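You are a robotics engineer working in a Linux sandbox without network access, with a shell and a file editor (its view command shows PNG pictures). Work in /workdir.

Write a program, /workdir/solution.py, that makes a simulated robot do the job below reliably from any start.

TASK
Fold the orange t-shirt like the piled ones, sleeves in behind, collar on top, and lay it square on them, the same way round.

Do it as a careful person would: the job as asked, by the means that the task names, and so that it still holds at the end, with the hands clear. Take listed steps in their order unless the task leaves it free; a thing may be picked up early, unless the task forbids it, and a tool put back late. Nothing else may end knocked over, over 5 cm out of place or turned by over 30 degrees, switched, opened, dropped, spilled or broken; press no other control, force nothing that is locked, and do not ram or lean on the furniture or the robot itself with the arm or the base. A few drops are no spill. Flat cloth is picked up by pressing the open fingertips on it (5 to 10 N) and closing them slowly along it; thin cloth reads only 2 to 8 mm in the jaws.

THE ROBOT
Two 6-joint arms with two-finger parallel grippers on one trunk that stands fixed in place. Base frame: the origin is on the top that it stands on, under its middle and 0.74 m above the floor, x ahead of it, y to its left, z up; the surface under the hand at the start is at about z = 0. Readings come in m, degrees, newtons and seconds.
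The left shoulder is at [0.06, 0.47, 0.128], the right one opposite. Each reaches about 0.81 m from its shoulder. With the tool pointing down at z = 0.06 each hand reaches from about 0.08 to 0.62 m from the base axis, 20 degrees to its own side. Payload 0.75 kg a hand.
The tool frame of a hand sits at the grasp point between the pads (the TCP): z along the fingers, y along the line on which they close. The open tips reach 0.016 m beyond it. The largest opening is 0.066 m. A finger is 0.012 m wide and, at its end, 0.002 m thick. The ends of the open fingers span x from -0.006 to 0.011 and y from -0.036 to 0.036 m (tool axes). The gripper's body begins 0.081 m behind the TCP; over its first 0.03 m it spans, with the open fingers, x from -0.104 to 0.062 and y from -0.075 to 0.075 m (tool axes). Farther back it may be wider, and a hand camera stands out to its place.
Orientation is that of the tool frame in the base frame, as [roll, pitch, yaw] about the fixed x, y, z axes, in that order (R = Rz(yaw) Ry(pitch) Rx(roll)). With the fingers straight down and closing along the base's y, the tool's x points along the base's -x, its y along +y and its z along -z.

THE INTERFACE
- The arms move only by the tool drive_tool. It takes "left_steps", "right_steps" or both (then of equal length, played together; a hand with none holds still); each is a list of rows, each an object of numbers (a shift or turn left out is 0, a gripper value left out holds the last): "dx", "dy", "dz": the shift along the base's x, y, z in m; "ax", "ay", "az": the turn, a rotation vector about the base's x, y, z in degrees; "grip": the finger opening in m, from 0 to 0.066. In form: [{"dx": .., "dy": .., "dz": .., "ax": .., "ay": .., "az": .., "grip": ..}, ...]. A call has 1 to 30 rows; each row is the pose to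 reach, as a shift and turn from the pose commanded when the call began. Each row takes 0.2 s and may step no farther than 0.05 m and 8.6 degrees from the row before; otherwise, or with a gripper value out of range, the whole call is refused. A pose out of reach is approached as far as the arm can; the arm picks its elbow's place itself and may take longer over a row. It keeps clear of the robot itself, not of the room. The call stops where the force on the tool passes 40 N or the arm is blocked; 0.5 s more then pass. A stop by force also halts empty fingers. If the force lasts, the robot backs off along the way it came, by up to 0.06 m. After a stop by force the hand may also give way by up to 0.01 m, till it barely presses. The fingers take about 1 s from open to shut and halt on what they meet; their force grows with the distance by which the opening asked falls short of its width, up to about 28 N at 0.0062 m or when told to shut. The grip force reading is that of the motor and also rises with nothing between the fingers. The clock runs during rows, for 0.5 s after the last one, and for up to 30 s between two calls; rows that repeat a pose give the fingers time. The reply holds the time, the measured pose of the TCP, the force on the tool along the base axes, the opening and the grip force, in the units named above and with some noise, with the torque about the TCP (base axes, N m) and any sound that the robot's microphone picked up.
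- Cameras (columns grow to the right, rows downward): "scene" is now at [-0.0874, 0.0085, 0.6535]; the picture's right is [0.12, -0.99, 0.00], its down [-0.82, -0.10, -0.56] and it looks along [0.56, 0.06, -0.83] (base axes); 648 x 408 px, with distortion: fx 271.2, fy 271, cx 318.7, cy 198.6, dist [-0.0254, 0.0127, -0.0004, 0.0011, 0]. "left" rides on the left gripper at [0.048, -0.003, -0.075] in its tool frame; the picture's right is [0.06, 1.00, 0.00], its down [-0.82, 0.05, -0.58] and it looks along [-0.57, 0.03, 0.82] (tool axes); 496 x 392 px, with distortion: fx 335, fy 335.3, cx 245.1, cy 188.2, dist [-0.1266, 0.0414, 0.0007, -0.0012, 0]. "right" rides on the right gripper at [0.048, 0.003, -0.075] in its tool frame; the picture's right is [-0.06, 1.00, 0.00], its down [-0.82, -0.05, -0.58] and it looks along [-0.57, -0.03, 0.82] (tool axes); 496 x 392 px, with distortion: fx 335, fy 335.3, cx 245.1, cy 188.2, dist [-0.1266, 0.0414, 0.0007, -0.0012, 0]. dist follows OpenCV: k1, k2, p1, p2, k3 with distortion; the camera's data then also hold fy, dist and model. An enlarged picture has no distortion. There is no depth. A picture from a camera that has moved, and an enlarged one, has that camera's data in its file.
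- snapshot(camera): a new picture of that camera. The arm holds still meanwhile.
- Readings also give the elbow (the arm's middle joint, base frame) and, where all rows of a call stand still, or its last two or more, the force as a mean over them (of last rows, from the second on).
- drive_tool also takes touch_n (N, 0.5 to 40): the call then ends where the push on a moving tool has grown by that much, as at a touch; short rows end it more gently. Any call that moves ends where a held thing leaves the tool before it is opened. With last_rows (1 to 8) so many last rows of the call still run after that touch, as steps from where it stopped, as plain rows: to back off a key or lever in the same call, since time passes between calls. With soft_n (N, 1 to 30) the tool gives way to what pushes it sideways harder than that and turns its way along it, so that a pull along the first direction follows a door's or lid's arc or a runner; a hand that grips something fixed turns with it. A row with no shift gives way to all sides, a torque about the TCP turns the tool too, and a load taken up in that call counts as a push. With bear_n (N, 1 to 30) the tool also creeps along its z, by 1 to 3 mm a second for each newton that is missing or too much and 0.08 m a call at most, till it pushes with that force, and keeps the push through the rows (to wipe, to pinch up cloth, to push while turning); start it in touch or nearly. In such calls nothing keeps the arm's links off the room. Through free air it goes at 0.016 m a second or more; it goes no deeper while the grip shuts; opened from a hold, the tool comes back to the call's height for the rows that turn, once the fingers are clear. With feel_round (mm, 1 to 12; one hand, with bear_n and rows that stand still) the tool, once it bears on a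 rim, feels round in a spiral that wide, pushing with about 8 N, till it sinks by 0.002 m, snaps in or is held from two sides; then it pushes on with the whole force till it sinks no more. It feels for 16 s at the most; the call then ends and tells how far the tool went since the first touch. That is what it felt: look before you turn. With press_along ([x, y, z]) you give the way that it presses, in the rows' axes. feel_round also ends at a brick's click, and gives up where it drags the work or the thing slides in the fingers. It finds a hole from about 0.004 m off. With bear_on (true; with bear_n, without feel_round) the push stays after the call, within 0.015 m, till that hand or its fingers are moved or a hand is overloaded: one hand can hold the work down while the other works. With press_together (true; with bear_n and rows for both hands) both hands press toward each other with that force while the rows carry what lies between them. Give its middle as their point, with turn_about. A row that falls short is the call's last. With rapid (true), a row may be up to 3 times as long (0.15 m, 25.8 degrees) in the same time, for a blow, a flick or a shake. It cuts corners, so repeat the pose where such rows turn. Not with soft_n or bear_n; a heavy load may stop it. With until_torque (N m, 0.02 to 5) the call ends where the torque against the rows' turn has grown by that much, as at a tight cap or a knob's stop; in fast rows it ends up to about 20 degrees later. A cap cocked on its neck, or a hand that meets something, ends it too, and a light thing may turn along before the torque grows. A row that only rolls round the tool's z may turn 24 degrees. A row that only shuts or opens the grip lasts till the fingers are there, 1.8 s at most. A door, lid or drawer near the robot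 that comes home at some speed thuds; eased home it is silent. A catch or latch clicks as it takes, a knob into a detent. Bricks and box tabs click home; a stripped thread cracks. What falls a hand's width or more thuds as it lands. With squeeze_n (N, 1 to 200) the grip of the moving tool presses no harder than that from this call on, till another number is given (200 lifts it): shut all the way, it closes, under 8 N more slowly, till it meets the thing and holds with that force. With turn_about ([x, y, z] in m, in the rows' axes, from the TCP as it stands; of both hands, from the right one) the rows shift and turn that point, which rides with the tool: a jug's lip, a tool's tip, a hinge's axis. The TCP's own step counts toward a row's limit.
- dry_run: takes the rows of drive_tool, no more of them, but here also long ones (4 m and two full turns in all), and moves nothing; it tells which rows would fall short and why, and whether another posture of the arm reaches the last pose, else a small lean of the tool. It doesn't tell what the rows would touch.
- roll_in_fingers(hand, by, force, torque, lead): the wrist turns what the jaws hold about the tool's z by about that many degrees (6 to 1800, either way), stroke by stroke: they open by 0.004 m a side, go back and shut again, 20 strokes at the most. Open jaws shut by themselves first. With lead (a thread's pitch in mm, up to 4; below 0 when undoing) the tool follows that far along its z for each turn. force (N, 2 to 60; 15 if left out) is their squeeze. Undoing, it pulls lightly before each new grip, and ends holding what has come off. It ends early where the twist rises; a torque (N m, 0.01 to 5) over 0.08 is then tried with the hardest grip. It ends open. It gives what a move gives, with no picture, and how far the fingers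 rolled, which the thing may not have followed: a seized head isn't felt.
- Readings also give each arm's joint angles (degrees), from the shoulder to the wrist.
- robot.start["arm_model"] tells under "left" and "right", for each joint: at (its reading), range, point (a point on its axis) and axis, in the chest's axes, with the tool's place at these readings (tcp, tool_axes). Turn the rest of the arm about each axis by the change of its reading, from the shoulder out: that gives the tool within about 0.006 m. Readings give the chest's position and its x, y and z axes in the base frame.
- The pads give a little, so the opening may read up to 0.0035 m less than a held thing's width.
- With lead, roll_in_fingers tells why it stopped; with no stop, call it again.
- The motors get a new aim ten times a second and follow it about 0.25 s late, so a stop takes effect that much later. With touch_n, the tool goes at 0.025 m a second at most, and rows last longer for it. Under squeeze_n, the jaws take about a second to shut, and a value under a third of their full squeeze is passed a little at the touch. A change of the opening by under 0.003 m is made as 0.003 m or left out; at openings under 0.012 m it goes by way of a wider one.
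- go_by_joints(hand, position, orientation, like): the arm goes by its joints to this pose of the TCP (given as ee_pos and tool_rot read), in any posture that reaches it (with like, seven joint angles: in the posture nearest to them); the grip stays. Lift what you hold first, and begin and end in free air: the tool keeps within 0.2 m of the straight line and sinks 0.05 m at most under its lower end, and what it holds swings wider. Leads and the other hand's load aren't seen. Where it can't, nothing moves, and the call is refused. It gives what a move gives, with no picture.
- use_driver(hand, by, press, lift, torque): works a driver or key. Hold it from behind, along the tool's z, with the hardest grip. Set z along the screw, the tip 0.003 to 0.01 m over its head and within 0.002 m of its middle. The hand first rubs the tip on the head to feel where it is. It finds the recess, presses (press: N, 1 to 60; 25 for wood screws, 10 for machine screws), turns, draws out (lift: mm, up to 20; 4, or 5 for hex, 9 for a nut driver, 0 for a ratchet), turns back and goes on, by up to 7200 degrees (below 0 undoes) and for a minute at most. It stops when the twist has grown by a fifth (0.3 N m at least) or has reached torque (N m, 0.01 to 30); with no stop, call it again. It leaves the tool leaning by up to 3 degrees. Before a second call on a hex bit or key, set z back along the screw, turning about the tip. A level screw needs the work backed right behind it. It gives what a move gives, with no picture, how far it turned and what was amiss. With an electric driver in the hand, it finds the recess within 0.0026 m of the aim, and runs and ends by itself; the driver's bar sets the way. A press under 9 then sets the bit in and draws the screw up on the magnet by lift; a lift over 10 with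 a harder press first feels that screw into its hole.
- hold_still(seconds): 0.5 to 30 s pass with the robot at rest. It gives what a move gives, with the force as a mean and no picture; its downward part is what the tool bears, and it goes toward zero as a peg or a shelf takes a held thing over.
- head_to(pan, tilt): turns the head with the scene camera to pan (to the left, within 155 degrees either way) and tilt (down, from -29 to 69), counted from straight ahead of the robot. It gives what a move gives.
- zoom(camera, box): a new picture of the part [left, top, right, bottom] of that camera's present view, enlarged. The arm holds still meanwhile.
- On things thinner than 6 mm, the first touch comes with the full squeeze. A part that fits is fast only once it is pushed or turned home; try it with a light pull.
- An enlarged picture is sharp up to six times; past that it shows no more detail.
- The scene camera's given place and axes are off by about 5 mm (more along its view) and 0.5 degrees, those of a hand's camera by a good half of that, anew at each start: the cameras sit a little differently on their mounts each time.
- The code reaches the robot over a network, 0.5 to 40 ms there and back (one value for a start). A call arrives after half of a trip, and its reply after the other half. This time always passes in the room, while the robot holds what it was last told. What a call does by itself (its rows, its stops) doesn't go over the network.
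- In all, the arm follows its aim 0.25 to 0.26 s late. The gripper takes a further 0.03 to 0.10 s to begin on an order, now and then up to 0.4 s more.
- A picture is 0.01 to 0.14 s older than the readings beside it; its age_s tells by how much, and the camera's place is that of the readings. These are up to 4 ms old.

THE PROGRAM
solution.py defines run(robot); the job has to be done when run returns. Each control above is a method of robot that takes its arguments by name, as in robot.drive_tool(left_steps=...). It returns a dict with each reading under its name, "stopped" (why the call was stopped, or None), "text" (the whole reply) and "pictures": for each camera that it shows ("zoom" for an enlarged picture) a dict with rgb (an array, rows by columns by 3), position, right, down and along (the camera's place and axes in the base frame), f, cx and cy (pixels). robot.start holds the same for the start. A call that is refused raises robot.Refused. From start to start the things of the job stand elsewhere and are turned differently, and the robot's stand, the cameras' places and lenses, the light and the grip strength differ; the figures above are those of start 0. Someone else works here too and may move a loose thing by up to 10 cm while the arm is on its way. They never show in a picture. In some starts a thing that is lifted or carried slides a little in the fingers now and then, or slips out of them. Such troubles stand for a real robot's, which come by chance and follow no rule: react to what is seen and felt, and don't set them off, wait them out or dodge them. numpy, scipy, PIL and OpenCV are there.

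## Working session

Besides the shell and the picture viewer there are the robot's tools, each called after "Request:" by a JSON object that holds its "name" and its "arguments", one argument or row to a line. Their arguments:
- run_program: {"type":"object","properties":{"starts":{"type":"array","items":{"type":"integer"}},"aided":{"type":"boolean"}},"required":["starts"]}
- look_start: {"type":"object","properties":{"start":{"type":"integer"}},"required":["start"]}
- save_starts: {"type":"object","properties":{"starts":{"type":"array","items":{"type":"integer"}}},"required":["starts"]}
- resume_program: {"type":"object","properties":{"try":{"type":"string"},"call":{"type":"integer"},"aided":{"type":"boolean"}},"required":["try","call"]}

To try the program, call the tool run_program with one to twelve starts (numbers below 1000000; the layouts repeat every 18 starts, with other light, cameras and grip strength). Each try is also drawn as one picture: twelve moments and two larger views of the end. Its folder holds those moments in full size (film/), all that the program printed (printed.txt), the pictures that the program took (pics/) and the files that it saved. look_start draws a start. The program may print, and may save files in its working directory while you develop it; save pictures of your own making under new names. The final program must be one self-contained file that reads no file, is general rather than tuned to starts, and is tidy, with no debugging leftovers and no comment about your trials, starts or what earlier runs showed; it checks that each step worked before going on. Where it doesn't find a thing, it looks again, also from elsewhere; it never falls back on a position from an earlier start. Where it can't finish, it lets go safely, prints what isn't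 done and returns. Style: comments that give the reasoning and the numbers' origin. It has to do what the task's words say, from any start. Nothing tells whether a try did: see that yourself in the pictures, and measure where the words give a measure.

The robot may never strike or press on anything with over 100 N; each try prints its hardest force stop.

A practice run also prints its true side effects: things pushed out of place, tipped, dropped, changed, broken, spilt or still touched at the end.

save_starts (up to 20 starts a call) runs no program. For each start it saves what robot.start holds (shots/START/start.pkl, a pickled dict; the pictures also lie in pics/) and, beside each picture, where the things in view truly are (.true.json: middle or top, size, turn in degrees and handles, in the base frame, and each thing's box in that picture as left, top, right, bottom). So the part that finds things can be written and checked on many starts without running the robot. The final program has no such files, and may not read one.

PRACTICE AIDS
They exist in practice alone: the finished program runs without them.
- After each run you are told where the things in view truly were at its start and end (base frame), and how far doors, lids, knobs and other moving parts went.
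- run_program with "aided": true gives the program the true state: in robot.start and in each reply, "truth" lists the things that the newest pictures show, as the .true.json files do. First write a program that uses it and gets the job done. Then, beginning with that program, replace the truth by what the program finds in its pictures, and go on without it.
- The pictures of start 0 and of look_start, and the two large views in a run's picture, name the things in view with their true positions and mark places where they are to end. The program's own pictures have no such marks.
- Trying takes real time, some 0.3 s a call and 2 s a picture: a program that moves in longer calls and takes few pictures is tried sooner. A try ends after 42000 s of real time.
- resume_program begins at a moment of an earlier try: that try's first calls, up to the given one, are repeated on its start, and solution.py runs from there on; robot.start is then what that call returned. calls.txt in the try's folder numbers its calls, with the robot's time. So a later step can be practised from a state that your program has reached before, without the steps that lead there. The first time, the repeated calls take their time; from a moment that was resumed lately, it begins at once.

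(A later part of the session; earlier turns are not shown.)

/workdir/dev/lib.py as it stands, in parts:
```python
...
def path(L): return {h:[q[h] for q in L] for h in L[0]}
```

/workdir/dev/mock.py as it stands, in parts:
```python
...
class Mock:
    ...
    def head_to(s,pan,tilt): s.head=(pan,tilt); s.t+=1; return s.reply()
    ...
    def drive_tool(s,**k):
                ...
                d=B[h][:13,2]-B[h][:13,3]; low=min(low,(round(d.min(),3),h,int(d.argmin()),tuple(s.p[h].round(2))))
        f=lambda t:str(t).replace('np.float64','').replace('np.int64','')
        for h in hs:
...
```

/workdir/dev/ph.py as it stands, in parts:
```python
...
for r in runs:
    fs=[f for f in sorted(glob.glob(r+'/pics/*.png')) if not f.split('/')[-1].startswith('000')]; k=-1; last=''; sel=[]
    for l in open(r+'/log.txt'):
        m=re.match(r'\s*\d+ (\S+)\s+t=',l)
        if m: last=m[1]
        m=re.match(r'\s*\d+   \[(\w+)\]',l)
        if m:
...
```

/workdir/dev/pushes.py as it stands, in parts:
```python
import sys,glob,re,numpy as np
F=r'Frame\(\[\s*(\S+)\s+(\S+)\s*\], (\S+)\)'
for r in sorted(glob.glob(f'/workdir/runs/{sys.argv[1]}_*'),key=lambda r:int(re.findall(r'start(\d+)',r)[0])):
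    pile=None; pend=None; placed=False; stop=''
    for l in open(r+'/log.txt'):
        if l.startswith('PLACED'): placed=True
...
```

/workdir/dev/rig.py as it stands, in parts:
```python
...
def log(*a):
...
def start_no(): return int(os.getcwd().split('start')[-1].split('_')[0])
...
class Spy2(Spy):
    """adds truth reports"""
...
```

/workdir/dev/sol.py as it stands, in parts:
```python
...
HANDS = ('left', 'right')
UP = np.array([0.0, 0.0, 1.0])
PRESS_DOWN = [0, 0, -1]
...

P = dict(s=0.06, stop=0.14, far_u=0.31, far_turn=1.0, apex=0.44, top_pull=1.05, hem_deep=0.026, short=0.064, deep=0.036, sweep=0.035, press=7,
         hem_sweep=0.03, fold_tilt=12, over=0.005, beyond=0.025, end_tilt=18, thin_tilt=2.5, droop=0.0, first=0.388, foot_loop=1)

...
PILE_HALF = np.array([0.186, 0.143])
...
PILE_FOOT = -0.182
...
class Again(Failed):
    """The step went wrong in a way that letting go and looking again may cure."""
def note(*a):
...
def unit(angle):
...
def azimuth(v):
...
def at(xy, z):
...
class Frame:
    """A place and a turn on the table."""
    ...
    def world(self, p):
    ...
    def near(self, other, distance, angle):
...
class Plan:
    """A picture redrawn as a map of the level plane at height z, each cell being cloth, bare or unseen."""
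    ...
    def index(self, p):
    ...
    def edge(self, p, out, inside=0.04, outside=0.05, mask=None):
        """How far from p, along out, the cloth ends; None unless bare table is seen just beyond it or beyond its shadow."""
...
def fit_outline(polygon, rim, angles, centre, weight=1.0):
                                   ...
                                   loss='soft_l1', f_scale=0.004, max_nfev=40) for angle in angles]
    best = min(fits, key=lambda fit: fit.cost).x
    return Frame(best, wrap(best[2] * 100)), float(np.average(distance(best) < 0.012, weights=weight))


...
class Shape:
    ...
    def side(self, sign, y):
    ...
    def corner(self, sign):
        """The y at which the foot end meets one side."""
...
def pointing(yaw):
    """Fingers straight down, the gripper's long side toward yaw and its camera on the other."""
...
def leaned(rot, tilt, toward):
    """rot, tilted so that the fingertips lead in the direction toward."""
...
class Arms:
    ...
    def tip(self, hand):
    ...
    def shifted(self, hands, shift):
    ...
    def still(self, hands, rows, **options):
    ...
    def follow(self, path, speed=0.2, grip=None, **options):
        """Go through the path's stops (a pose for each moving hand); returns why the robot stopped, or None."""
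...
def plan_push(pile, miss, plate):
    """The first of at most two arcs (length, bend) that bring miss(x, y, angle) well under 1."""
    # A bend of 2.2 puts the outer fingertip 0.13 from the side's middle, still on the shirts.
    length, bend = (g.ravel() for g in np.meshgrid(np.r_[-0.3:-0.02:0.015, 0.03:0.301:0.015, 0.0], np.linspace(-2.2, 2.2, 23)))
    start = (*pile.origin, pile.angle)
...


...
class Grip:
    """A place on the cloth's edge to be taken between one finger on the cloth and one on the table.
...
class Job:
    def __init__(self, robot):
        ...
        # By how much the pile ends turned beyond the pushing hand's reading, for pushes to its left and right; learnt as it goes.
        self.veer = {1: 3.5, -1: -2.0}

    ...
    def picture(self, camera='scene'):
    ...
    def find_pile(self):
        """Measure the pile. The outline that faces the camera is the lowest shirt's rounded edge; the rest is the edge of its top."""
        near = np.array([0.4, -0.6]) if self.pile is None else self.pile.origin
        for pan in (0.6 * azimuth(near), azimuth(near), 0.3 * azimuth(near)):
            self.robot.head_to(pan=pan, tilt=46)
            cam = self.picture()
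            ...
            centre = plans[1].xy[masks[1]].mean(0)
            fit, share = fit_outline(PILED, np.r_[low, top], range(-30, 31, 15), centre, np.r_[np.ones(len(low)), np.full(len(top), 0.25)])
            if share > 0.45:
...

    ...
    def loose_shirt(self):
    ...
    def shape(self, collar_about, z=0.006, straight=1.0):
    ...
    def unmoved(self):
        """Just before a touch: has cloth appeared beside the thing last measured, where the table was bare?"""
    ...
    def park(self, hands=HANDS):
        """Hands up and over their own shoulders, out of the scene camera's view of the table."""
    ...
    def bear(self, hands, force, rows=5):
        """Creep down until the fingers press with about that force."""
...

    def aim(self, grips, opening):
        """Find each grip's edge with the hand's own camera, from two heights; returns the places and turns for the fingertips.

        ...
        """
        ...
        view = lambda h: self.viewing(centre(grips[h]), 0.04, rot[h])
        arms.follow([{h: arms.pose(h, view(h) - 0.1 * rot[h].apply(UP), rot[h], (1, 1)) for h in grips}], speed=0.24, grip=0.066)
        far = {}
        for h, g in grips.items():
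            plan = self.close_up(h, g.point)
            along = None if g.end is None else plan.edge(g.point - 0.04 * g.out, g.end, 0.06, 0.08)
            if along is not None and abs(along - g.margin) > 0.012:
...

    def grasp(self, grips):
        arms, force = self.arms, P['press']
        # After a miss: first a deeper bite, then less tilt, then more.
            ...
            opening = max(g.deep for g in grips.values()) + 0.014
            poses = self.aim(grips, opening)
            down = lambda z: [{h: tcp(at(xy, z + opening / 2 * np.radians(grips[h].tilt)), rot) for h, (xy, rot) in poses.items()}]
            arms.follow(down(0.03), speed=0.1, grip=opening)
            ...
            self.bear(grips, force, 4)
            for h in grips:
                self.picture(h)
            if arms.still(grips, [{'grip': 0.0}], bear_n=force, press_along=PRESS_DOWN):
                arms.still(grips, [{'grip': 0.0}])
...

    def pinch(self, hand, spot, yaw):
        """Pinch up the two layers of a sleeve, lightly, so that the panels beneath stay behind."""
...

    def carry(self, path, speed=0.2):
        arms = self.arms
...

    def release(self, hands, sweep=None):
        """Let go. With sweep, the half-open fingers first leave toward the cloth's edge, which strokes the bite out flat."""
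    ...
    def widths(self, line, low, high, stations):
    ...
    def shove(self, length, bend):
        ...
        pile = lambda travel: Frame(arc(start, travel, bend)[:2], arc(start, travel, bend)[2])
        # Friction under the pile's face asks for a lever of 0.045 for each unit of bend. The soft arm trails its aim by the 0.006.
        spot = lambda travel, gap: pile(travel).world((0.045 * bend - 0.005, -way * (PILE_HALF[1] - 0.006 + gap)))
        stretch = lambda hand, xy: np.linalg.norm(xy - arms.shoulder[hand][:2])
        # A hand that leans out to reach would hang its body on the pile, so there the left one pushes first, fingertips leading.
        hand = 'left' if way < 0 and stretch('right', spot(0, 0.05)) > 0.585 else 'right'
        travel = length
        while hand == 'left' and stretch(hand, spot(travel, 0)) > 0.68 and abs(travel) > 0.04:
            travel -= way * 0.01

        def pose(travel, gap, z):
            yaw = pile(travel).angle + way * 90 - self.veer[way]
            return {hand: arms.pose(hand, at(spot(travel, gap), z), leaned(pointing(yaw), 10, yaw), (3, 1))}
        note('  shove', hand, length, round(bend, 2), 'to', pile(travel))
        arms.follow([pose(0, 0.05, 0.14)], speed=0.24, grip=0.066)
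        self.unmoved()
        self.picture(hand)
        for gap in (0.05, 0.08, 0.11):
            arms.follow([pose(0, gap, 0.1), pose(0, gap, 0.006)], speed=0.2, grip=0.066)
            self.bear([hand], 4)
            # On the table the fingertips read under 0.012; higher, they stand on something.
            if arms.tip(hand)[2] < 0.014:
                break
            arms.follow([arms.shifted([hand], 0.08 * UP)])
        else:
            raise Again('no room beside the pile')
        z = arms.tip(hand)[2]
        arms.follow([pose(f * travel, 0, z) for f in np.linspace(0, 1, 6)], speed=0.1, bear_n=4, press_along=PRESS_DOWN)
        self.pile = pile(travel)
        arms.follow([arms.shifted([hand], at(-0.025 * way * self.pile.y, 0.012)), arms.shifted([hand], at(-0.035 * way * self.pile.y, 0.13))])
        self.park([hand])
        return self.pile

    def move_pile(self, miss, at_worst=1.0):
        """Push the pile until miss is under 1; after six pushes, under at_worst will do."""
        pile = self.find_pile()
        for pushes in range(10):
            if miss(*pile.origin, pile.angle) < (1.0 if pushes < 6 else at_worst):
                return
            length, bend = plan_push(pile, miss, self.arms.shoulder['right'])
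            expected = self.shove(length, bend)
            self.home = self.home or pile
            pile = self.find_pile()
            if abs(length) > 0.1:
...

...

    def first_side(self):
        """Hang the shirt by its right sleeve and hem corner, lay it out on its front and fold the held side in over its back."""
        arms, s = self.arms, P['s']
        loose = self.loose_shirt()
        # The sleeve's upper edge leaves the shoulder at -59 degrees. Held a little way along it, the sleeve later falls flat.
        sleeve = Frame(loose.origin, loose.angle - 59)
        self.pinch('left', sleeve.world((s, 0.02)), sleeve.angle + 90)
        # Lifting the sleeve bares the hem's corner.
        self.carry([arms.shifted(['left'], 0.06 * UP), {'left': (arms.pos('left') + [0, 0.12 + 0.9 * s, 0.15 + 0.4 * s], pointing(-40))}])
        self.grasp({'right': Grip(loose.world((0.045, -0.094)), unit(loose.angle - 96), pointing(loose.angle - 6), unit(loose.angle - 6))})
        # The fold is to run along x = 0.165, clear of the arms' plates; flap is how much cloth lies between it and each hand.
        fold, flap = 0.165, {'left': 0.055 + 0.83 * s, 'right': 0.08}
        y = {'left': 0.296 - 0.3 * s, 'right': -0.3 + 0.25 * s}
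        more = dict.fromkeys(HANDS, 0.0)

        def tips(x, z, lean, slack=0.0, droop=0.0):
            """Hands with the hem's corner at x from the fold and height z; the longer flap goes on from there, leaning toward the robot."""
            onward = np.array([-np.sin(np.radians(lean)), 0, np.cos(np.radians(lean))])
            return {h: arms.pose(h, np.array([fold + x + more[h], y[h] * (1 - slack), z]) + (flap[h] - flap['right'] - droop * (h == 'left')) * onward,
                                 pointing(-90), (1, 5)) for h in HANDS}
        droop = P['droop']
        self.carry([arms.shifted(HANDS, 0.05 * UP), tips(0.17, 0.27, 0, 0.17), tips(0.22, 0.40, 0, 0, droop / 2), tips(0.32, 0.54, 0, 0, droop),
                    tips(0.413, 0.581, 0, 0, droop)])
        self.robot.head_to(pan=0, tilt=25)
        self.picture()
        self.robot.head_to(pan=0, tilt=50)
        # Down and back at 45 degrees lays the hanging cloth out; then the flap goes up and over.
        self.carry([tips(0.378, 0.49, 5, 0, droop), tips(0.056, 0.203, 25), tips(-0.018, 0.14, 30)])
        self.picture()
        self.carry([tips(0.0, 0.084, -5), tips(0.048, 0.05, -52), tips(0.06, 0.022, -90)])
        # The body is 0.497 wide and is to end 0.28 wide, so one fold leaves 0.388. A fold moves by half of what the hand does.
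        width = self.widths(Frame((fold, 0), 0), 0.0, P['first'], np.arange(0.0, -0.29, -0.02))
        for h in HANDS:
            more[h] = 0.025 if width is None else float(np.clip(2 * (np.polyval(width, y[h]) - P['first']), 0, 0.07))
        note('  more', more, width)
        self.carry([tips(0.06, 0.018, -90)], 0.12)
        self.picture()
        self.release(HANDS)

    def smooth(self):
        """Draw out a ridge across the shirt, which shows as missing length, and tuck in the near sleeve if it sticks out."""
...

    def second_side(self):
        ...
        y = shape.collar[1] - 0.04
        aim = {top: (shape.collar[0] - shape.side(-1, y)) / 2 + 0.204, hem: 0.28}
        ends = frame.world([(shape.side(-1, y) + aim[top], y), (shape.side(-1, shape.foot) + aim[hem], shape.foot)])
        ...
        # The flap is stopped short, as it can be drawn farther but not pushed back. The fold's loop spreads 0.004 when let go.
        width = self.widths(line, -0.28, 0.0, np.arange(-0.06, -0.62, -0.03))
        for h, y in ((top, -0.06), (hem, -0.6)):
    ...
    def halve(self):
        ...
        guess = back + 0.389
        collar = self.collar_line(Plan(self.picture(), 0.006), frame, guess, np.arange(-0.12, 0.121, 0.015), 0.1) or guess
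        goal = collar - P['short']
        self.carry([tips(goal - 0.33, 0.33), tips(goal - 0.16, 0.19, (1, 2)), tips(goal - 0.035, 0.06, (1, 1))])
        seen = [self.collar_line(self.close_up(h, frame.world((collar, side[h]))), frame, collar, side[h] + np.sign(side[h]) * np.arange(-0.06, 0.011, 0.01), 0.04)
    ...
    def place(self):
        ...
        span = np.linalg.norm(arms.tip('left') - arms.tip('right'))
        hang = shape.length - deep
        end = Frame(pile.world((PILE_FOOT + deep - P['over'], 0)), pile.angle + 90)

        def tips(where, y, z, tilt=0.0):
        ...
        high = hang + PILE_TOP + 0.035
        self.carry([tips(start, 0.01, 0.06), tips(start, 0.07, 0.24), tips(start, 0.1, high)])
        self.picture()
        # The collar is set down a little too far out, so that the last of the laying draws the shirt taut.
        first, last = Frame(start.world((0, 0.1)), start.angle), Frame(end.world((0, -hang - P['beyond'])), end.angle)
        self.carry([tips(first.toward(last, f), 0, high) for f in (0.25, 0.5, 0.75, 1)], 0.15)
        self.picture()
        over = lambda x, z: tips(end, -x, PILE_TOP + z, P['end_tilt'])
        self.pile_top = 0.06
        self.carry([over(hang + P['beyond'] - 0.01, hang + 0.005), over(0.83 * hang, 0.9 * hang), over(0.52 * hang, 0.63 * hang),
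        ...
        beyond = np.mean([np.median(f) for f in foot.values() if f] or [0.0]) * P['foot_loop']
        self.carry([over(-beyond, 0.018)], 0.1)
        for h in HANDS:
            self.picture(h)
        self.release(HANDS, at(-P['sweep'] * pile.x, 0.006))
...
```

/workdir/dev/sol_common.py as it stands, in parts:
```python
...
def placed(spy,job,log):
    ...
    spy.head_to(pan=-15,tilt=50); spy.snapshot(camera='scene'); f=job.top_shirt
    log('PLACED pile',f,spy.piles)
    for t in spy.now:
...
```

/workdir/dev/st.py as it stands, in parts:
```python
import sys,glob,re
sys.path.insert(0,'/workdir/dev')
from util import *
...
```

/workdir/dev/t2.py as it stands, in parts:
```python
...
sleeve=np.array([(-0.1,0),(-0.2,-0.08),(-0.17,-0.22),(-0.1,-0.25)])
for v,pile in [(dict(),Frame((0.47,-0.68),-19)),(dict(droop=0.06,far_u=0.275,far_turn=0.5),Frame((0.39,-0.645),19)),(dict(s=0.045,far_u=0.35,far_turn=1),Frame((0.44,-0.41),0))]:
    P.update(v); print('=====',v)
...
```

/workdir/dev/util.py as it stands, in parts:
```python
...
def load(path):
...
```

```bash
cd /workdir; cat > dev/t4.py <<'E'
import sys,glob,re; sys.path.insert(0,'/workdir/dev')
import util,sol; from sol import *
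def walk(r):
    fs=[f for f in sorted(glob.glob(r+'/pics/*.png')) if not f.split('/')[-1].startswith('000')]; k=-1; last=None; out=[]
    for l in open(r+'/log.txt'):
        m=re.match(r'\s*\d+ (\S+)\s+t=',l)
        if m: last=(m[1],{h:np.array([int(v) for v in p.split()])/1000 for h,p in re.findall(r'([LR]) \[([^\]]*)\]',l)})
        m=re.match(r'\s*\d+   \[(\w+)\]',l)
        if m: k+=1; out.append((last[0] if last else '',last[1] if last else None,m[1],fs[k]))
    return out
F=r'Frame\(\[\s*(\S+)\s+(\S+)\s*\], (\S+)\)'
if __name__=='__main__':
  for s in (18,19,20,21,22,23,25,29,31,35):
    r=f'/workdir/runs/014_start{s}'; W=walk(r); log=open(r+'/log.txt').read()
    m=re.search('PLACED pile '+F+r'.*\n.*neck (\[.*?\]) corners (\[\[.*?\]\])',log); pile=Frame((float(m[1]),float(m[2])),float(m[3])); c=np.array(eval(m[5]))
    _,h,_,f=[w for w in W if w[0]=='place.carry' and w[2]=='scene'][1]
    cam=util.load(f); res=[]
    for z in (0.1,0.13,0.16):
        plan=Plan(cam,z); x=PILE_FOOT+0.345+0.02
        e=[plan.edge(pile.world((x,sg*0.14)),sg*pile.y,0.06,0.07) for sg in (1,-1)]
        res.append(None if None in e else (round((e[0]-e[1])/2,3),round(0.28+sum(e),3)))
    print(s,'hang',res,'| true shoulder centre %.3f foot %.3f'%((c[0,1]+c[3,1])/2,(c[1,1]+c[2,1])/2))
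  for s in (18,19,20,21,22,23,25,29,31,35):
    r=f'/workdir/runs/014_start{s}'; W=[w for w in walk(r) if w[0]=='halve.carry']
    h=W[1][1]; mid=(h['L']+h['R'])/2; frame=Frame(mid,azimuth(h['R']-h['L'])+90)
    plan=Plan(util.load(W[0][3]),0.01); out=[]
    for sg in (1,-1):
        out.append([plan.edge(frame.world((x,sg*0.14)),sg*frame.y,0.06,0.06) for x in (0.05,0.035,0.02,0.005,-0.02)])
    hc=[]
    for w,sg,hh in ((W[1],1,'L'),(W[2],-1,'R')):
        p=frame.world((0.04,sg*0.14)); plan=Plan(util.load(w[3]),0.01,p-0.14,p+0.14,0.001)
        hc.append([plan.edge(frame.world((x,sg*0.14)),sg*frame.y,0.05,0.05) for x in (0.06,0.05,0.04,0.03,0.02)])
    f=lambda a:' '.join('   . ' if v is None else '%+5.0f'%(1000*v) for v in a)
    print(s,'ang %.1f span %.3f'%(frame.angle,np.linalg.norm(h['L']-h['R'])),'scene near',f(out[0]),'far',f(out[1]),'| hand near',f(hc[0]),'far',f(hc[1]))
E
python dev/t4.py | sed 's/np.float64//g'; grep -A1 -E "^Shape" runs/014_start*/log.txt | grep -B1 "TRUE" | grep -A1 "length 0.3[45]" | head -0
```

```text
18 hang [(-0.025, 0.287), (-0.024, 0.285), (-0.02, 0.281)] | true shoulder centre 0.015 foot 0.010
19 hang [(-0.023, 0.302), (-0.018, 0.297), None] | true shoulder centre -0.005 foot -0.009
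20 hang [(-0.035, 0.274), (-0.011, 0.313), (-0.012, 0.307)] | true shoulder centre -0.006 foot 0.000
21 hang [(-0.022, 0.31), (-0.02, 0.306), (-0.018, 0.306)] | true shoulder centre -0.011 foot -0.010
22 hang [(0.009, 0.311), (0.01, 0.306), (0.01, 0.302)] | true shoulder centre 0.001 foot 0.001
23 hang [(-0.02, 0.211), (-0.04, 0.268), (-0.027, 0.291)] | true shoulder centre 0.013 foot -0.005
25 hang [(-0.001, 0.303), (0.002, 0.307), (0.004, 0.299)] | true shoulder centre 0.004 foot 0.001
29 hang [None, (0.022, 0.285), (0.022, 0.289)] | true shoulder centre -0.019 foot -0.007
31 hang [None, (-0.019, 0.281), (-0.013, 0.276)] | true shoulder centre 0.000 foot 0.013
35 hang [(-0.008, 0.28), (0.002, 0.296), None] | true shoulder centre -0.010 foot 0.004
18 ang 82.7 span 0.220 scene near    -1    +3    -1    -2    -2 far   +10   +10   +12   +13   +15 | hand near   -38   -25   -10    +2    +1 far   -13    +6    .     .     . 
19 ang 82.4 span 0.228 scene near   -21   -20   -20   -20   -15 far    +3    +3    +5    +7    +8 | hand near   -38   -26   -25   -25   -24 far    +8    +9    .     .     . 
20 ang 82.6 span 0.219 scene near   -11    +6   +15   +12    +5 far    +2    +4    +6    +8    +9 | hand near   -23   -12    -1    .     .  far    -7    -5    .     .     . 
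21 ang 82.8 span 0.209 scene near    +7   +25   +28   +27   +24 far    -1    -1    +1    +2    +4 | hand near    -2    .     .     .     .  far    +2    +3    +3    .    +42
22 ang 83.1 span 0.232 scene near    -1    +1    +1    +1    -2 far   -14   -12   -10    -8    -5 | hand near   -29   -10    +2    +4    +5 far   -16   -14    -4    .     . 
23 ang 82.7 span 0.212 scene near   -51   -49   -51    .     .  far   +37   +36   +38   +40   +42 | hand near    .     .     .     .     .  far    .     .     .     .     . 
25 ang 81.4 span 0.221 scene near   -24    -2    -0    -2    -8 far   +29   +29   +28   +27   +26 | hand near   -40   -30   -17    -3    -1 far    +4    .     .     .     . 
29 ang 82.7 span 0.221 scene near    -7    -7    -9    -9    -8 far    -1    +1    +2    +3    +4 | hand near   -32   -12    -7    -7    -8 far   -15   -11    -9    .     . 
31 ang 81.8 span 0.203 scene near   -31   -21   -20   -21    +4 far   -18   -16   -14   -11    -7 | hand near    .    -37   -28   -27   -27 far   -19   -19   -17    .     . 
35 ang 82.4 span 0.218 scene near   +27   +32   +29   +27   +26 far   -39   -37   -35   -35   -24 | hand near    +5    .     .     .     .  far   -41   -40   -39    .     . 
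```

```bash
cd /workdir; ls runs/014_start22; cat runs/014_start22/printed.txt | head; python -c "
import json,glob
print(json.dumps(json.load(open(glob.glob('shots/3/pics/*scene*.true.json')[0])))[:1800])"; tail -5 runs/014_start22/calls.txt | cut -c1-200
```

```text
calls.txt
film
film.png
log.txt
pics
printed.txt
solution.py
{"time_s": 0.0, "things": [{"name": "work t-shirt", "centre": [0.417, -0.065, 0.007], "corners": [[0.331, 0.204, 0.014], [0.198, -0.278, 0.01], [0.45, -0.419, 0.007], [0.598, 0.291, 0.002]], "top_z": 0.03, "own_corners": [[0.574, 0.104, 0.002], [0.386, -0.357, 0.002], [0.398, -0.41, 0.008], [0.599, 0.273, 0.018]], "lies_open": 0.46, "neck": [0.37, -0.029, 0.01], "box": [237, 175, 472, 298]}, {"name": "folded work t-shirt", "centre": [0.452, -0.654, 0.029], "size": [0.286, 0.372, 0.02], "yaw": -80.0, "tilt": 0, "foot_top_z": [0.02, 0.039], "box": [478, 171, 643, 273]}, {"name": "folded work t-shirt", "centre": [0.468, -0.65, 0.009], "size": [0.286, 0.372, 0.02], "yaw": -83.0, "tilt": 0, "foot_top_z": [-0.004, 0.022], "box": [477, 184, 636, 272]}]}
279 355.6 s drive_tool
280 358.5 s drive_tool
281 359.7 s head_to
282 359.7 s snapshot
283 360.0 s snapshot
```

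```bash
cd /workdir; python - <<'E'
s=open('dev/sol.py').read()
def rep(a,b,n=1):
    global s
    assert s.count(a)>=1,a
    if n==1: assert s.count(a)==1,(s.count(a),a)
    s=s.replace(a,b)
rep("""P = dict(s=0.06, stop=0.14, far_u=0.31, far_turn=1.0, apex=0.44, top_pull=1.05, hem_deep=0.026, short=0.064, deep=0.036, sweep=0.035, press=7,
         hem_sweep=0.03, fold_tilt=12, over=0.005, beyond=0.025, end_tilt=18, thin_tilt=2.5, droop=0.0, first=0.388, foot_loop=1)""",
"""P = dict(s=0.135, far_u=0.28, far_turn=0.5, apex=0.44, top_pull=1.05, hem_deep=0.026, short=0.056, deep=0.036, sweep=0.035, press=7,
         hem_sweep=0.03, fold_tilt=12, over=0.014, beyond=0.025, end_tilt=18, thin_tilt=2.5, droop=0.05, first=0.38, foot_loop=1,
         lift=0.0, taut=0.0, extra=0.02, yaw=-90, strip=0.264)""")
# outline fit stays near its starting angles
rep("""    best = min(fits, key=lambda fit: fit.cost).x
""","""    # A fit that has turned far from all the angles tried has matched the wrong sides.
    best = min(fits, key=lambda fit: (np.abs(np.array(angles) - 100 * fit.x[2]).min() > 20, fit.cost)).x
""")
rep("""        near = np.array([0.4, -0.6]) if self.pile is None else self.pile.origin
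""","""        near = np.array([0.4, -0.6]) if self.pile is None else self.pile.origin
        angles = np.arange(-30, 31, 15) if self.pile is None else self.pile.angle + np.array([-15, 0, 15])
""")
rep("np.r_[low, top], range(-30, 31, 15), centre","np.r_[low, top], angles, centre")
# planner
rep("""    # A bend of 2.2 puts the outer fingertip 0.13 from the side's middle, still on the shirts.
    length, bend = (g.ravel() for g in np.meshgrid(np.r_[-0.3:-0.02:0.015, 0.03:0.301:0.015, 0.0], np.linspace(-2.2, 2.2, 23)))""",
"""    length, bend = (g.ravel() for g in np.meshgrid(np.r_[-0.3:-0.02:0.015, 0.03:0.301:0.015, 0.0], np.linspace(-2.4, 2.4, 25)))""")
rep("self.veer = {1: 3.5, -1: -2.0}","self.veer = {1: 2.0, -1: 0.0}")
a=s.index("        # Friction under the pile's face asks"); b=s.index("    def move_pile")
s=s[:a]+'''        stretch = lambda hand, xy: np.linalg.norm(xy - arms.shoulder[hand][:2])
        # The soft arm trails its aim by the 0.006.
        beside = lambda travel, lever, gap: pile(travel).world((lever, -way * (PILE_HALF[1] - 0.006 + gap)))
        # Friction under the pile asks for a lever of its mean radius squared, 0.015, for each unit of bend. The push is steady as long
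        # as that point lies between the fingertips, which leaves 0.02 to spare where the reach is short.
        lever = 0.018 * bend - 0.005
        if stretch('right', beside(0, lever, 0.04)) > 0.56:
            lever -= 0.015
        # A hand that leans out to reach would hang its body on the pile, so there the left one pushes first, fingertips leading.
        hand = 'left' if way < 0 and stretch('right', beside(0, lever, 0.04)) > 0.58 else 'right'
        travel = length
        while hand == 'left' and stretch(hand, beside(travel, lever, 0)) > 0.68 and abs(travel) > 0.04:
            travel -= way * 0.01

        def pose(travel, gap, z):
            yaw = pile(travel).angle + way * 90 - self.veer[way]
            return {hand: arms.pose(hand, at(beside(travel, lever, gap), z), leaned(pointing(yaw), 10, yaw), (3, 1))}
        note('  shove', hand, length, round(bend, 2), 'to', pile(travel))
        arms.follow([pose(0, 0.04, 0.14)], speed=0.24, grip=0.066)
        self.unmoved()
        for gap in (0.04, 0.07, 0.1):
            arms.follow([pose(0, gap, 0.1), pose(0, gap, 0.006)], speed=0.2, grip=0.066)
            self.bear([hand], 4)
            # On the table the fingertips read under 0.012; higher, they stand on something.
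            if arms.tip(hand)[2] < 0.014:
                break
            arms.follow([arms.shifted([hand], 0.08 * UP)])
        else:
            raise Again('no room beside the pile')
        z = arms.tip(hand)[2]
        if hand == 'right':
            arms.follow([pose(f * travel, 0, z) for f in np.linspace(0, 1, 6)], speed=0.1, bear_n=4, press_along=PRESS_DOWN)
        else:
            # Fingers that lean this far would dig into the table, so they hover. The soft joints swallow 0.02 of the first lift.
            arms.follow([arms.shifted([hand], 0.028 * UP)], speed=0.1)
            for part in np.linspace(0, travel, 2 + int(abs(travel) / 0.04)):
                arms.follow([pose(part, 0, z + 0.007)], speed=0.1)
        self.pile = pile(travel)
        arms.follow([arms.shifted([hand], at(-0.025 * way * self.pile.y, 0.012)), arms.shifted([hand], at(-0.035 * way * self.pile.y, 0.13))])
        self.park([hand])
        return self.pile

'''+s[b:]
# grasp: look once more before the first touch
rep("    def aim(self, grips, opening):","    def aim(self, grips, opening, check):")
rep("""speed=0.24, grip=0.066)
        far = {}
""","""speed=0.24, grip=0.066)
        if check:
            self.unmoved()
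        far = {}
""")
rep("""    def grasp(self, grips):
        arms, force = self.arms, P['press']""","""    def grasp(self, grips, check=True):
        arms, force = self.arms, P['press']""")
rep("            poses = self.aim(grips, opening)\n","            poses, check = self.aim(grips, opening, check), False\n")
rep("""            for h in grips:
                self.picture(h)
            if arms.still(grips""","""            if arms.still(grips""")
a=s.index("    def pinch(self"); b=s.index("    def carry(self")
s=s[:a]+s[b:]
a=s.index("    def first_side(self)"); b=s.index("    def smooth(self)")
s=s[:a]+'''    def first_side(self):
        """Hang the shirt by its right sleeve and hem corner, lay it out on its front and fold the held side in over its back."""
        arms, s = self.arms, P['s']
        loose = self.loose_shirt()
        # The sleeve's upper edge leaves the shoulder at -59 degrees and is 0.19 long. From 0.11 on, no other panel lies beneath it.
        sleeve = Frame(loose.origin, loose.angle - 59)
        self.grasp({'left': Grip(sleeve.world((s, 0)), -sleeve.y, pointing(sleeve.angle), sleeve.x, 0.19 - s)})
        # Lifting the sleeve bares the hem's corner.
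        lying = arms.shifted(['left'], 0.01 * UP)
        self.carry([arms.shifted(['left'], [0, 0.02, 0.06]), {'left': arms.pose('left', at(loose.world((0, 0.115)), 0.19), pointing(-70))}])
        self.picture()
        try:
            self.grasp({'right': Grip(loose.world((0.045, -0.094)), unit(loose.angle - 96), pointing(loose.angle - 6), unit(loose.angle - 6))}, False)
        except Again:
            self.park(['right'])
            arms.follow([lying])
            raise
        # The fold is to run along x = 0.165, clear of the arms' plates. The sleeve's flap is the longer one.
        fold, longer = 0.165, {'left': 0.857 * s - 0.022, 'right': 0.0}
        y = {'left': 0.311 - 0.55 * s, 'right': -0.285}
        more = dict.fromkeys(HANDS, 0.0)

        def tips(x, z, lean, slack=0.0, droop=0.0):
            """Hands with the hem's corner at x from the fold and height z; the longer flap goes on from there, leaning toward the robot."""
            onward = np.array([-np.sin(np.radians(lean)), 0, np.cos(np.radians(lean))])
            return {h: arms.pose(h, np.array([fold + x + more[h], y[h] * (1 - slack), z]) + (longer[h] - droop * (h == 'left')) * onward,
                                 pointing(-90 if h == 'right' or lean > -10 else P['yaw']), (1, 5)) for h in HANDS}
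        droop, lift, taut = P['droop'], P['lift'], -P['taut'] / 0.52
        self.carry([arms.shifted(HANDS, 0.05 * UP), tips(0.17, 0.27, 0, 0.17, 0.04), tips(0.22, 0.40, 0, 0, droop), tips(0.32, 0.54 + lift, 0, taut, droop),
                    tips(0.413, 0.581 + lift, 0, taut, droop)])
        self.robot.head_to(pan=0, tilt=25)
        self.picture()
        self.robot.head_to(pan=0, tilt=50)
        # Down and back at 45 degrees lays the hanging cloth out; then the flap goes up and over.
        self.carry([tips(0.378, 0.49 + lift / 2, 5, taut, droop), tips(0.056, 0.203, 25, taut), tips(-0.018, 0.14, 30, taut)])
        self.picture()
        self.carry([tips(0.005, 0.09, -5), tips(0.052, 0.054, -52), tips(0.066, 0.024, -88)])
        # The body is 0.497 wide and is to end 0.264 wide, so one fold leaves 0.38. A fold moves by half of what the hand does.
        width = self.widths(Frame((fold, 0), 0), 0.0, P['first'], np.arange(0.0, -0.29, -0.02))
        more['right'] = 0.02 if width is None else float(np.clip(2 * (np.polyval(width, y['right']) - P['first']), 0, 0.05))
        more['left'] = P['extra']
        note('  more', more, width)
        self.carry([tips(0.066, 0.018, -90)], 0.12)
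        self.picture()
        self.release(HANDS)

'''+s[b:]
rep("aim = {top: (shape.collar[0] - shape.side(-1, y)) / 2 + 0.204, hem: 0.28}","aim = {top: (shape.collar[0] - shape.side(-1, y)) / 2 + 0.75 * P['strip'], hem: P['strip']}")
rep("width = self.widths(line, -0.28, 0.0,","width = self.widths(line, -0.27, 0.0,")
# halve: sideways alignment
rep("""        collar = self.collar_line(Plan(self.picture(), 0.006), frame, guess, np.arange(-0.12, 0.121, 0.015), 0.1) or guess
        goal = collar - P['short']
""","""        picture = self.picture()
        collar = self.collar_line(Plan(picture, 0.006), frame, guess, np.arange(-0.12, 0.121, 0.015), 0.1) or guess
        # The towed end strays sideways, so the frame is turned about the hands to point at it. Its folded sides are 0.03 thick.
        plan = Plan(picture, 0.015)
        sides = [[plan.edge(frame.world((collar - below, sign * 0.135)), sign * frame.y, 0.07, 0.07) for below in np.arange(0.055, 0.12, 0.01)]
                 for sign in (1, -1)]
        strays = [(left - right) / 2 for left, right in zip(*sides) if None not in (left, right)]
        turned = frame.angle + np.degrees(np.median(strays or [0.0]) / (collar - 0.06 - back))
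        note('  strays', np.round(strays, 3), round(turned - frame.angle, 1))
        frame = Frame(frame.world((back, 0)) - back * unit(turned), turned)
        goal = collar - P['short']
""")
rep("""        self.carry([tips(start, 0.01, 0.06), tips(start, 0.07, 0.24), tips(start, 0.1, high)])
        self.picture()
""","""        self.carry([tips(start, 0.01, 0.06), tips(start, 0.07, 0.24), tips(start, 0.1, high)])
        # The arm hides too much of the pile now for a fine measure, but not for seeing that it has been moved.
        before = self.pile
        if not self.find_pile().near(before, 0.02, 6):
            note('  PILE MOVED')
            pile = self.top_shirt
        end = Frame(pile.world((PILE_FOOT + deep - P['over'], 0)), pile.angle + 90)
""")
rep("""        hang = shape.length - deep
        end = Frame(pile.world((PILE_FOOT + deep - P['over'], 0)), pile.angle + 90)
""","""        hang = shape.length - deep
""")
rep("""        self.carry([over(-beyond, 0.018)], 0.1)
""","""        self.carry([over(-beyond, 0.018)], 0.1)
        self.top_shirt = pile
""")
open('dev/sol.py','w').write(s)
t=open('dev/t2.py').read()
t=t.replace("(dict(droop=0.06,far_u=0.275,far_turn=0.5),","(dict(droop=0.09,lift=0.03,taut=0.015,s=0.145,yaw=-60),").replace("dict(s=0.045,far_u=0.35,far_turn=1)","dict(s=0.125,droop=0.05,lift=0)")
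open('dev/t2.py','w').write(t)
E
python dev/t2.py 2>&1 | grep -E '!!|^t|Error|Failed|shove|=====|aim left|far left|strays|MOVED|File' | cut -c1-220; python dev/t3.py | cut -c1-200
```

```text
===== {}
  far left 0.064 0.002
  aim left near -0.0 tilt 0.0 along 0.054
  far left None -0.0
  aim left near -0.0 tilt 0.0 along None
  far left None -0.001
  aim left near -0.0 tilt 0.0 along None
  far left 0.022 -0.001
  aim left near -0.0 tilt 0.0 along 0.022
  strays [0.004 0.004 0.006 0.005 0.004 0.005 0.005] 0.8
  shove right 0.255 2.4 to Frame([ 0.492 -0.448], 16.3)
  shove right 0.30000000000000004 -0.2 to Frame([ 0.412 -0.154], 12.9)
   !! pole grasp.aim ((0.021), 'right', 24, ((0.15), (0.03), (0.14)))
  far left 0.032 -0.002
  aim left near -0.0 tilt 0.0 along 0.032
  shove right -0.26999999999999996 -0.2 to Frame([ 0.477 -0.414], 16.0)
  shove right -0.3 1.8 to Frame([ 0.479 -0.706], -14.5)
t 249.70000000000016
===== {'droop': 0.09, 'lift': 0.03, 'taut': 0.015, 's': 0.145, 'yaw': -60}
  far left 0.054 0.001
  aim left near -0.0 tilt 0.0 along 0.047
  far left None -0.0
  aim left near -0.0 tilt 0.0 along None
  far left None -0.001
  aim left near -0.0 tilt 0.0 along None
  far left 0.022 -0.001
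  aim left near -0.0 tilt 0.0 along 0.022
  strays [0.004 0.004 0.006 0.005 0.004 0.005 0.005] 0.8
  shove right 0.21 -2.4 to Frame([ 0.383 -0.46 ], -9.9)
  shove right 0.28500000000000003 1.2 to Frame([ 0.381 -0.174], 9.7)
   !! pole grasp.aim ((0.021), 'right', 24, ((0.15), (0.03), (0.14)))
  far left 0.032 -0.002
  aim left near -0.0 tilt 0.0 along 0.032
   !! pole place.release ((0.027), 'left', 22, ((0.16), (-0.09), (0.08)))
   !! pole place.release ((0.027), 'left', 22, ((0.16), (-0.09), (0.11)))
   !! pole release.park ((0.027), 'left', 22, ((0.16), (-0.09), (0.14)))
  shove right -0.3 0.8 to Frame([ 0.393 -0.471], -4.1)
  shove right -0.2099999999999999 -1.4 to Frame([ 0.406 -0.676], 13.0)
t 248.10000000000014
===== {'s': 0.125, 'droop': 0.05, 'lift': 0}
  shove right -0.13499999999999984 0.0 to Frame([ 0.454 -0.555], 0.3)
  far left 0.075 0.002
  aim left near -0.001 tilt 0.6 along None
  far left None -0.0
  aim left near -0.0 tilt 0.0 along None
  far left None -0.001
  aim left near -0.0 tilt 0.0 along None
  far left 0.022 -0.001
  aim left near -0.0 tilt 0.0 along 0.022
  strays [0.004 0.004 0.006 0.005 0.004 0.005 0.005] 0.8
  shove right 0.19499999999999998 0.6 to Frame([ 0.438 -0.356], 7.0)
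  shove right 0.19499999999999998 0.4 to Frame([ 0.402 -0.161], 11.5)
   !! pole grasp.aim ((0.021), 'right', 24, ((0.15), (0.03), (0.14)))
  far left 0.032 -0.002
  aim left near -0.0 tilt 0.0 along 0.032
  shove right -0.26999999999999996 0.2 to Frame([ 0.446 -0.426], 8.4)
t 244.90000000000015
0 (0.384, -0.595, -9) 0.23/0.8 0.21/0.4 [0.377, -0.168, 7.005] | back -0.13/0.4 -0.28/0.4 [-0.007, -0.002, 3.846]
1 (0.39, -0.645, 19) 0.27/-2.4!24 0.23/2.2 [0.397, -0.164, 11.471] | back -0.13/1.6 -0.18/1.0 -0.21/-1.4 0.04/1.2 [0.014, 0.014, -6.087]
2 (0.435, -0.572, 2) 0.19/0.4 0.21/0.0 [0.383, -0.162, 9.757] | back -0.13/0.2 -0.28/0.0 [-0.009, -0.003, 2.28]
3 (0.464, -0.651, 10) 0.24/-0.2 0.24/-0.6 [0.361, -0.172, 6.516] | back -0.13/-0.6 -0.18/-0.4 -0.18/0.0 [-0.006, 0.007, 3.063]
4 (0.497, -0.543, -3) 0.21/1.4 0.19/0.2 -0.12/-0.4 0.12/0.4 [0.453, -0.146, 17.975] | back -0.13/1.0 -0.27/0.6 [0.012, -0.004, 4.203]
5 (0.368, -0.56, 5) 0.15/-1.6!22 0.24/1.4 [0.378, -0.164, 11.574] | back -0.13/1.8 -0.27/0.0 [0.014, -0.01, -6.685]
6 (0.439, -0.558, 3) 0.19/0.2 0.19/0.8 [0.41, -0.161, 14.078] | back -0.13/1.0 -0.27/0.0 [0.006, 0.001, -0.171]
7 (0.452, -0.632, 20) 0.23/-1.2 0.24/1.0 [0.405, -0.172, 9.809] | back -0.13/0.6 -0.15/-0.2 -0.18/-0.6 [0.02, -0.003, -6.968]
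8 (0.392, -0.572, 8) 0.23/-0.8!12 0.19/-0.2 [0.354, -0.157, 2.737] | back -0.13/-0.4 -0.28/-0.4 [0.022, 0.002, 6.748]
9 (0.401, -0.557, 10) 0.23/-0.8 0.18/0.8 [0.372, -0.165, 9.42] | back -0.13/0.6 -0.25/0.2 [0.013, 0.0, -4.337]
10 (0.447, -0.593, -5) 0.21/0.8 0.23/0.2 [0.41, -0.167, 11.06] | back -0.13/0.4 -0.30/0.4 [0.006, -0.003, 1.047]
13 (0.371, -0.637, 6) 0.19/-1.8 0.27/1.8 [0.406, -0.176, 9.271] | back -0.13/2.0 -0.22/0.6 0.04/2.4 -0.13/-0.8 [0.019, 0.001, 1.264]
17 (0.343, -0.626, -19) 0.19/0.0 0.29/2.2 [0.418, -0.16, 16.832] | back -0.13/2.2 -0.16/1.4 -0.18/0.0 [0.006, -0.006, 0.285]
20 (0.35, -0.6, 20) 0.27/-2.4!82 0.29/0.2!70 -0.07/-1.2 [0.353, -0.141, 2.363] | back -0.13/-0.4 -0.03/-1.8 -0.28/0.2 -0.12/-1.8 0.15/1.6 -0.04/-0.2 0.04/0.6 [0.026, 0.008, 16.126]
21 (0.5, -0.62, -20) 0.24/2.4 0.24/0.0 [0.438, -0.155, 15.029] | back -0.13/0.2 -0.13/-0.6 -0.21/2.4 [-0.013, 0.007, 5.759]
22 (0.368, -0.402, 5) 0.09/0.0!16 0.12/-0.6 [0.352, -0.179, -0.264] | back -0.10/-1.4 -0.12/-0.2 [0.007, -0.009, 7.913]
```

```bash
cd /workdir; cat > dev/t5.py <<'E'
from t4 import *
class R:
    def __init__(s): s.start=__import__('pickle').load(open('/workdir/shots/0/start.pkl','rb'))
    def head_to(s,**k): pass
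    def snapshot(s,camera): return {'pictures':{camera:util.load(s.f)}}
sol.note=lambda *a:None
for s in (18,19,20,21,22,23,25,29,31,35):
    r=f'/workdir/runs/014_start{s}'; W=walk(r); log=open(r+'/log.txt').read()
    m=re.findall('\npile '+F,log.split('PLACED')[0])[-1]; pile=Frame((float(m[0]),float(m[1])),float(m[2]))
    rb=R(); job=Job(rb); job.pile=pile; rb.f=[w for w in W if w[0]=='place.carry' and w[2]=='scene'][0][3]
    try: n=job.find_pile(); print(s,np.round(n.origin-pile.origin,3),round(n.angle-pile.angle,1))
    except Failed as e: print(s,e)
E
cd dev; python t5.py
```

```text
18 [-0.001  0.001] 0.0
19 [-0.001  0.002] -0.0
20 [ 0.001 -0.   ] 0.1
21 [-0.001 -0.002] 0.4
22 [0.001 0.002] 0.2
23 [-0.003  0.   ] 0.0
25 [-0.001  0.   ] 0.1
29 [-0.001 -0.003] 0.7
31 [ 0. -0.] 0.3
35 [ 0.001 -0.   ] 0.0
```

```bash
cd /workdir; cp dev/sol.py dev/sol_015.py; cat > solution.py <<'E'
import sys; sys.path.insert(0,'/workdir/dev')
import rig, sol_015 as sol, traceback, numpy as np
V={12:dict(),
   15:dict(taut=0.015),
   13:dict(droop=0.09,lift=0.03),
   17:dict(droop=0.09,lift=0.03,taut=0.015),
   1:dict(s=0.125,taut=0.015,extra=0.03),
   11:dict(s=0.125,droop=0.08,lift=0.02,deep=0.04),
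   0:dict(s=0.145,taut=0.01,yaw=-60,deep=0.032),
   2:dict(yaw=-60,extra=0.03,deep=0.04),
   4:dict(droop=0.02,taut=0.01,deep=0.032),
   6:dict(s=0.125,extra=0.01,yaw=-60),
   8:dict(taut=0.025,droop=0.07,lift=0.015,deep=0.04),
   10:dict(s=0.13,taut=0.01,droop=0.07,lift=0.015,extra=0.03,deep=0.032)}
def run(robot):
    n=rig.start_no(); sol.note=rig.log; sol.P.update(V.get(n%18,{})); rig.log(V.get(n%18,{}))
    spy=rig.Spy2(robot)
    try: sol.run(spy)
    except Exception: rig.log(traceback.format_exc())
    spy.snapshot(camera='scene')
E
cp solution.py dev/wrap_015.py
```

```text
(no output)
```

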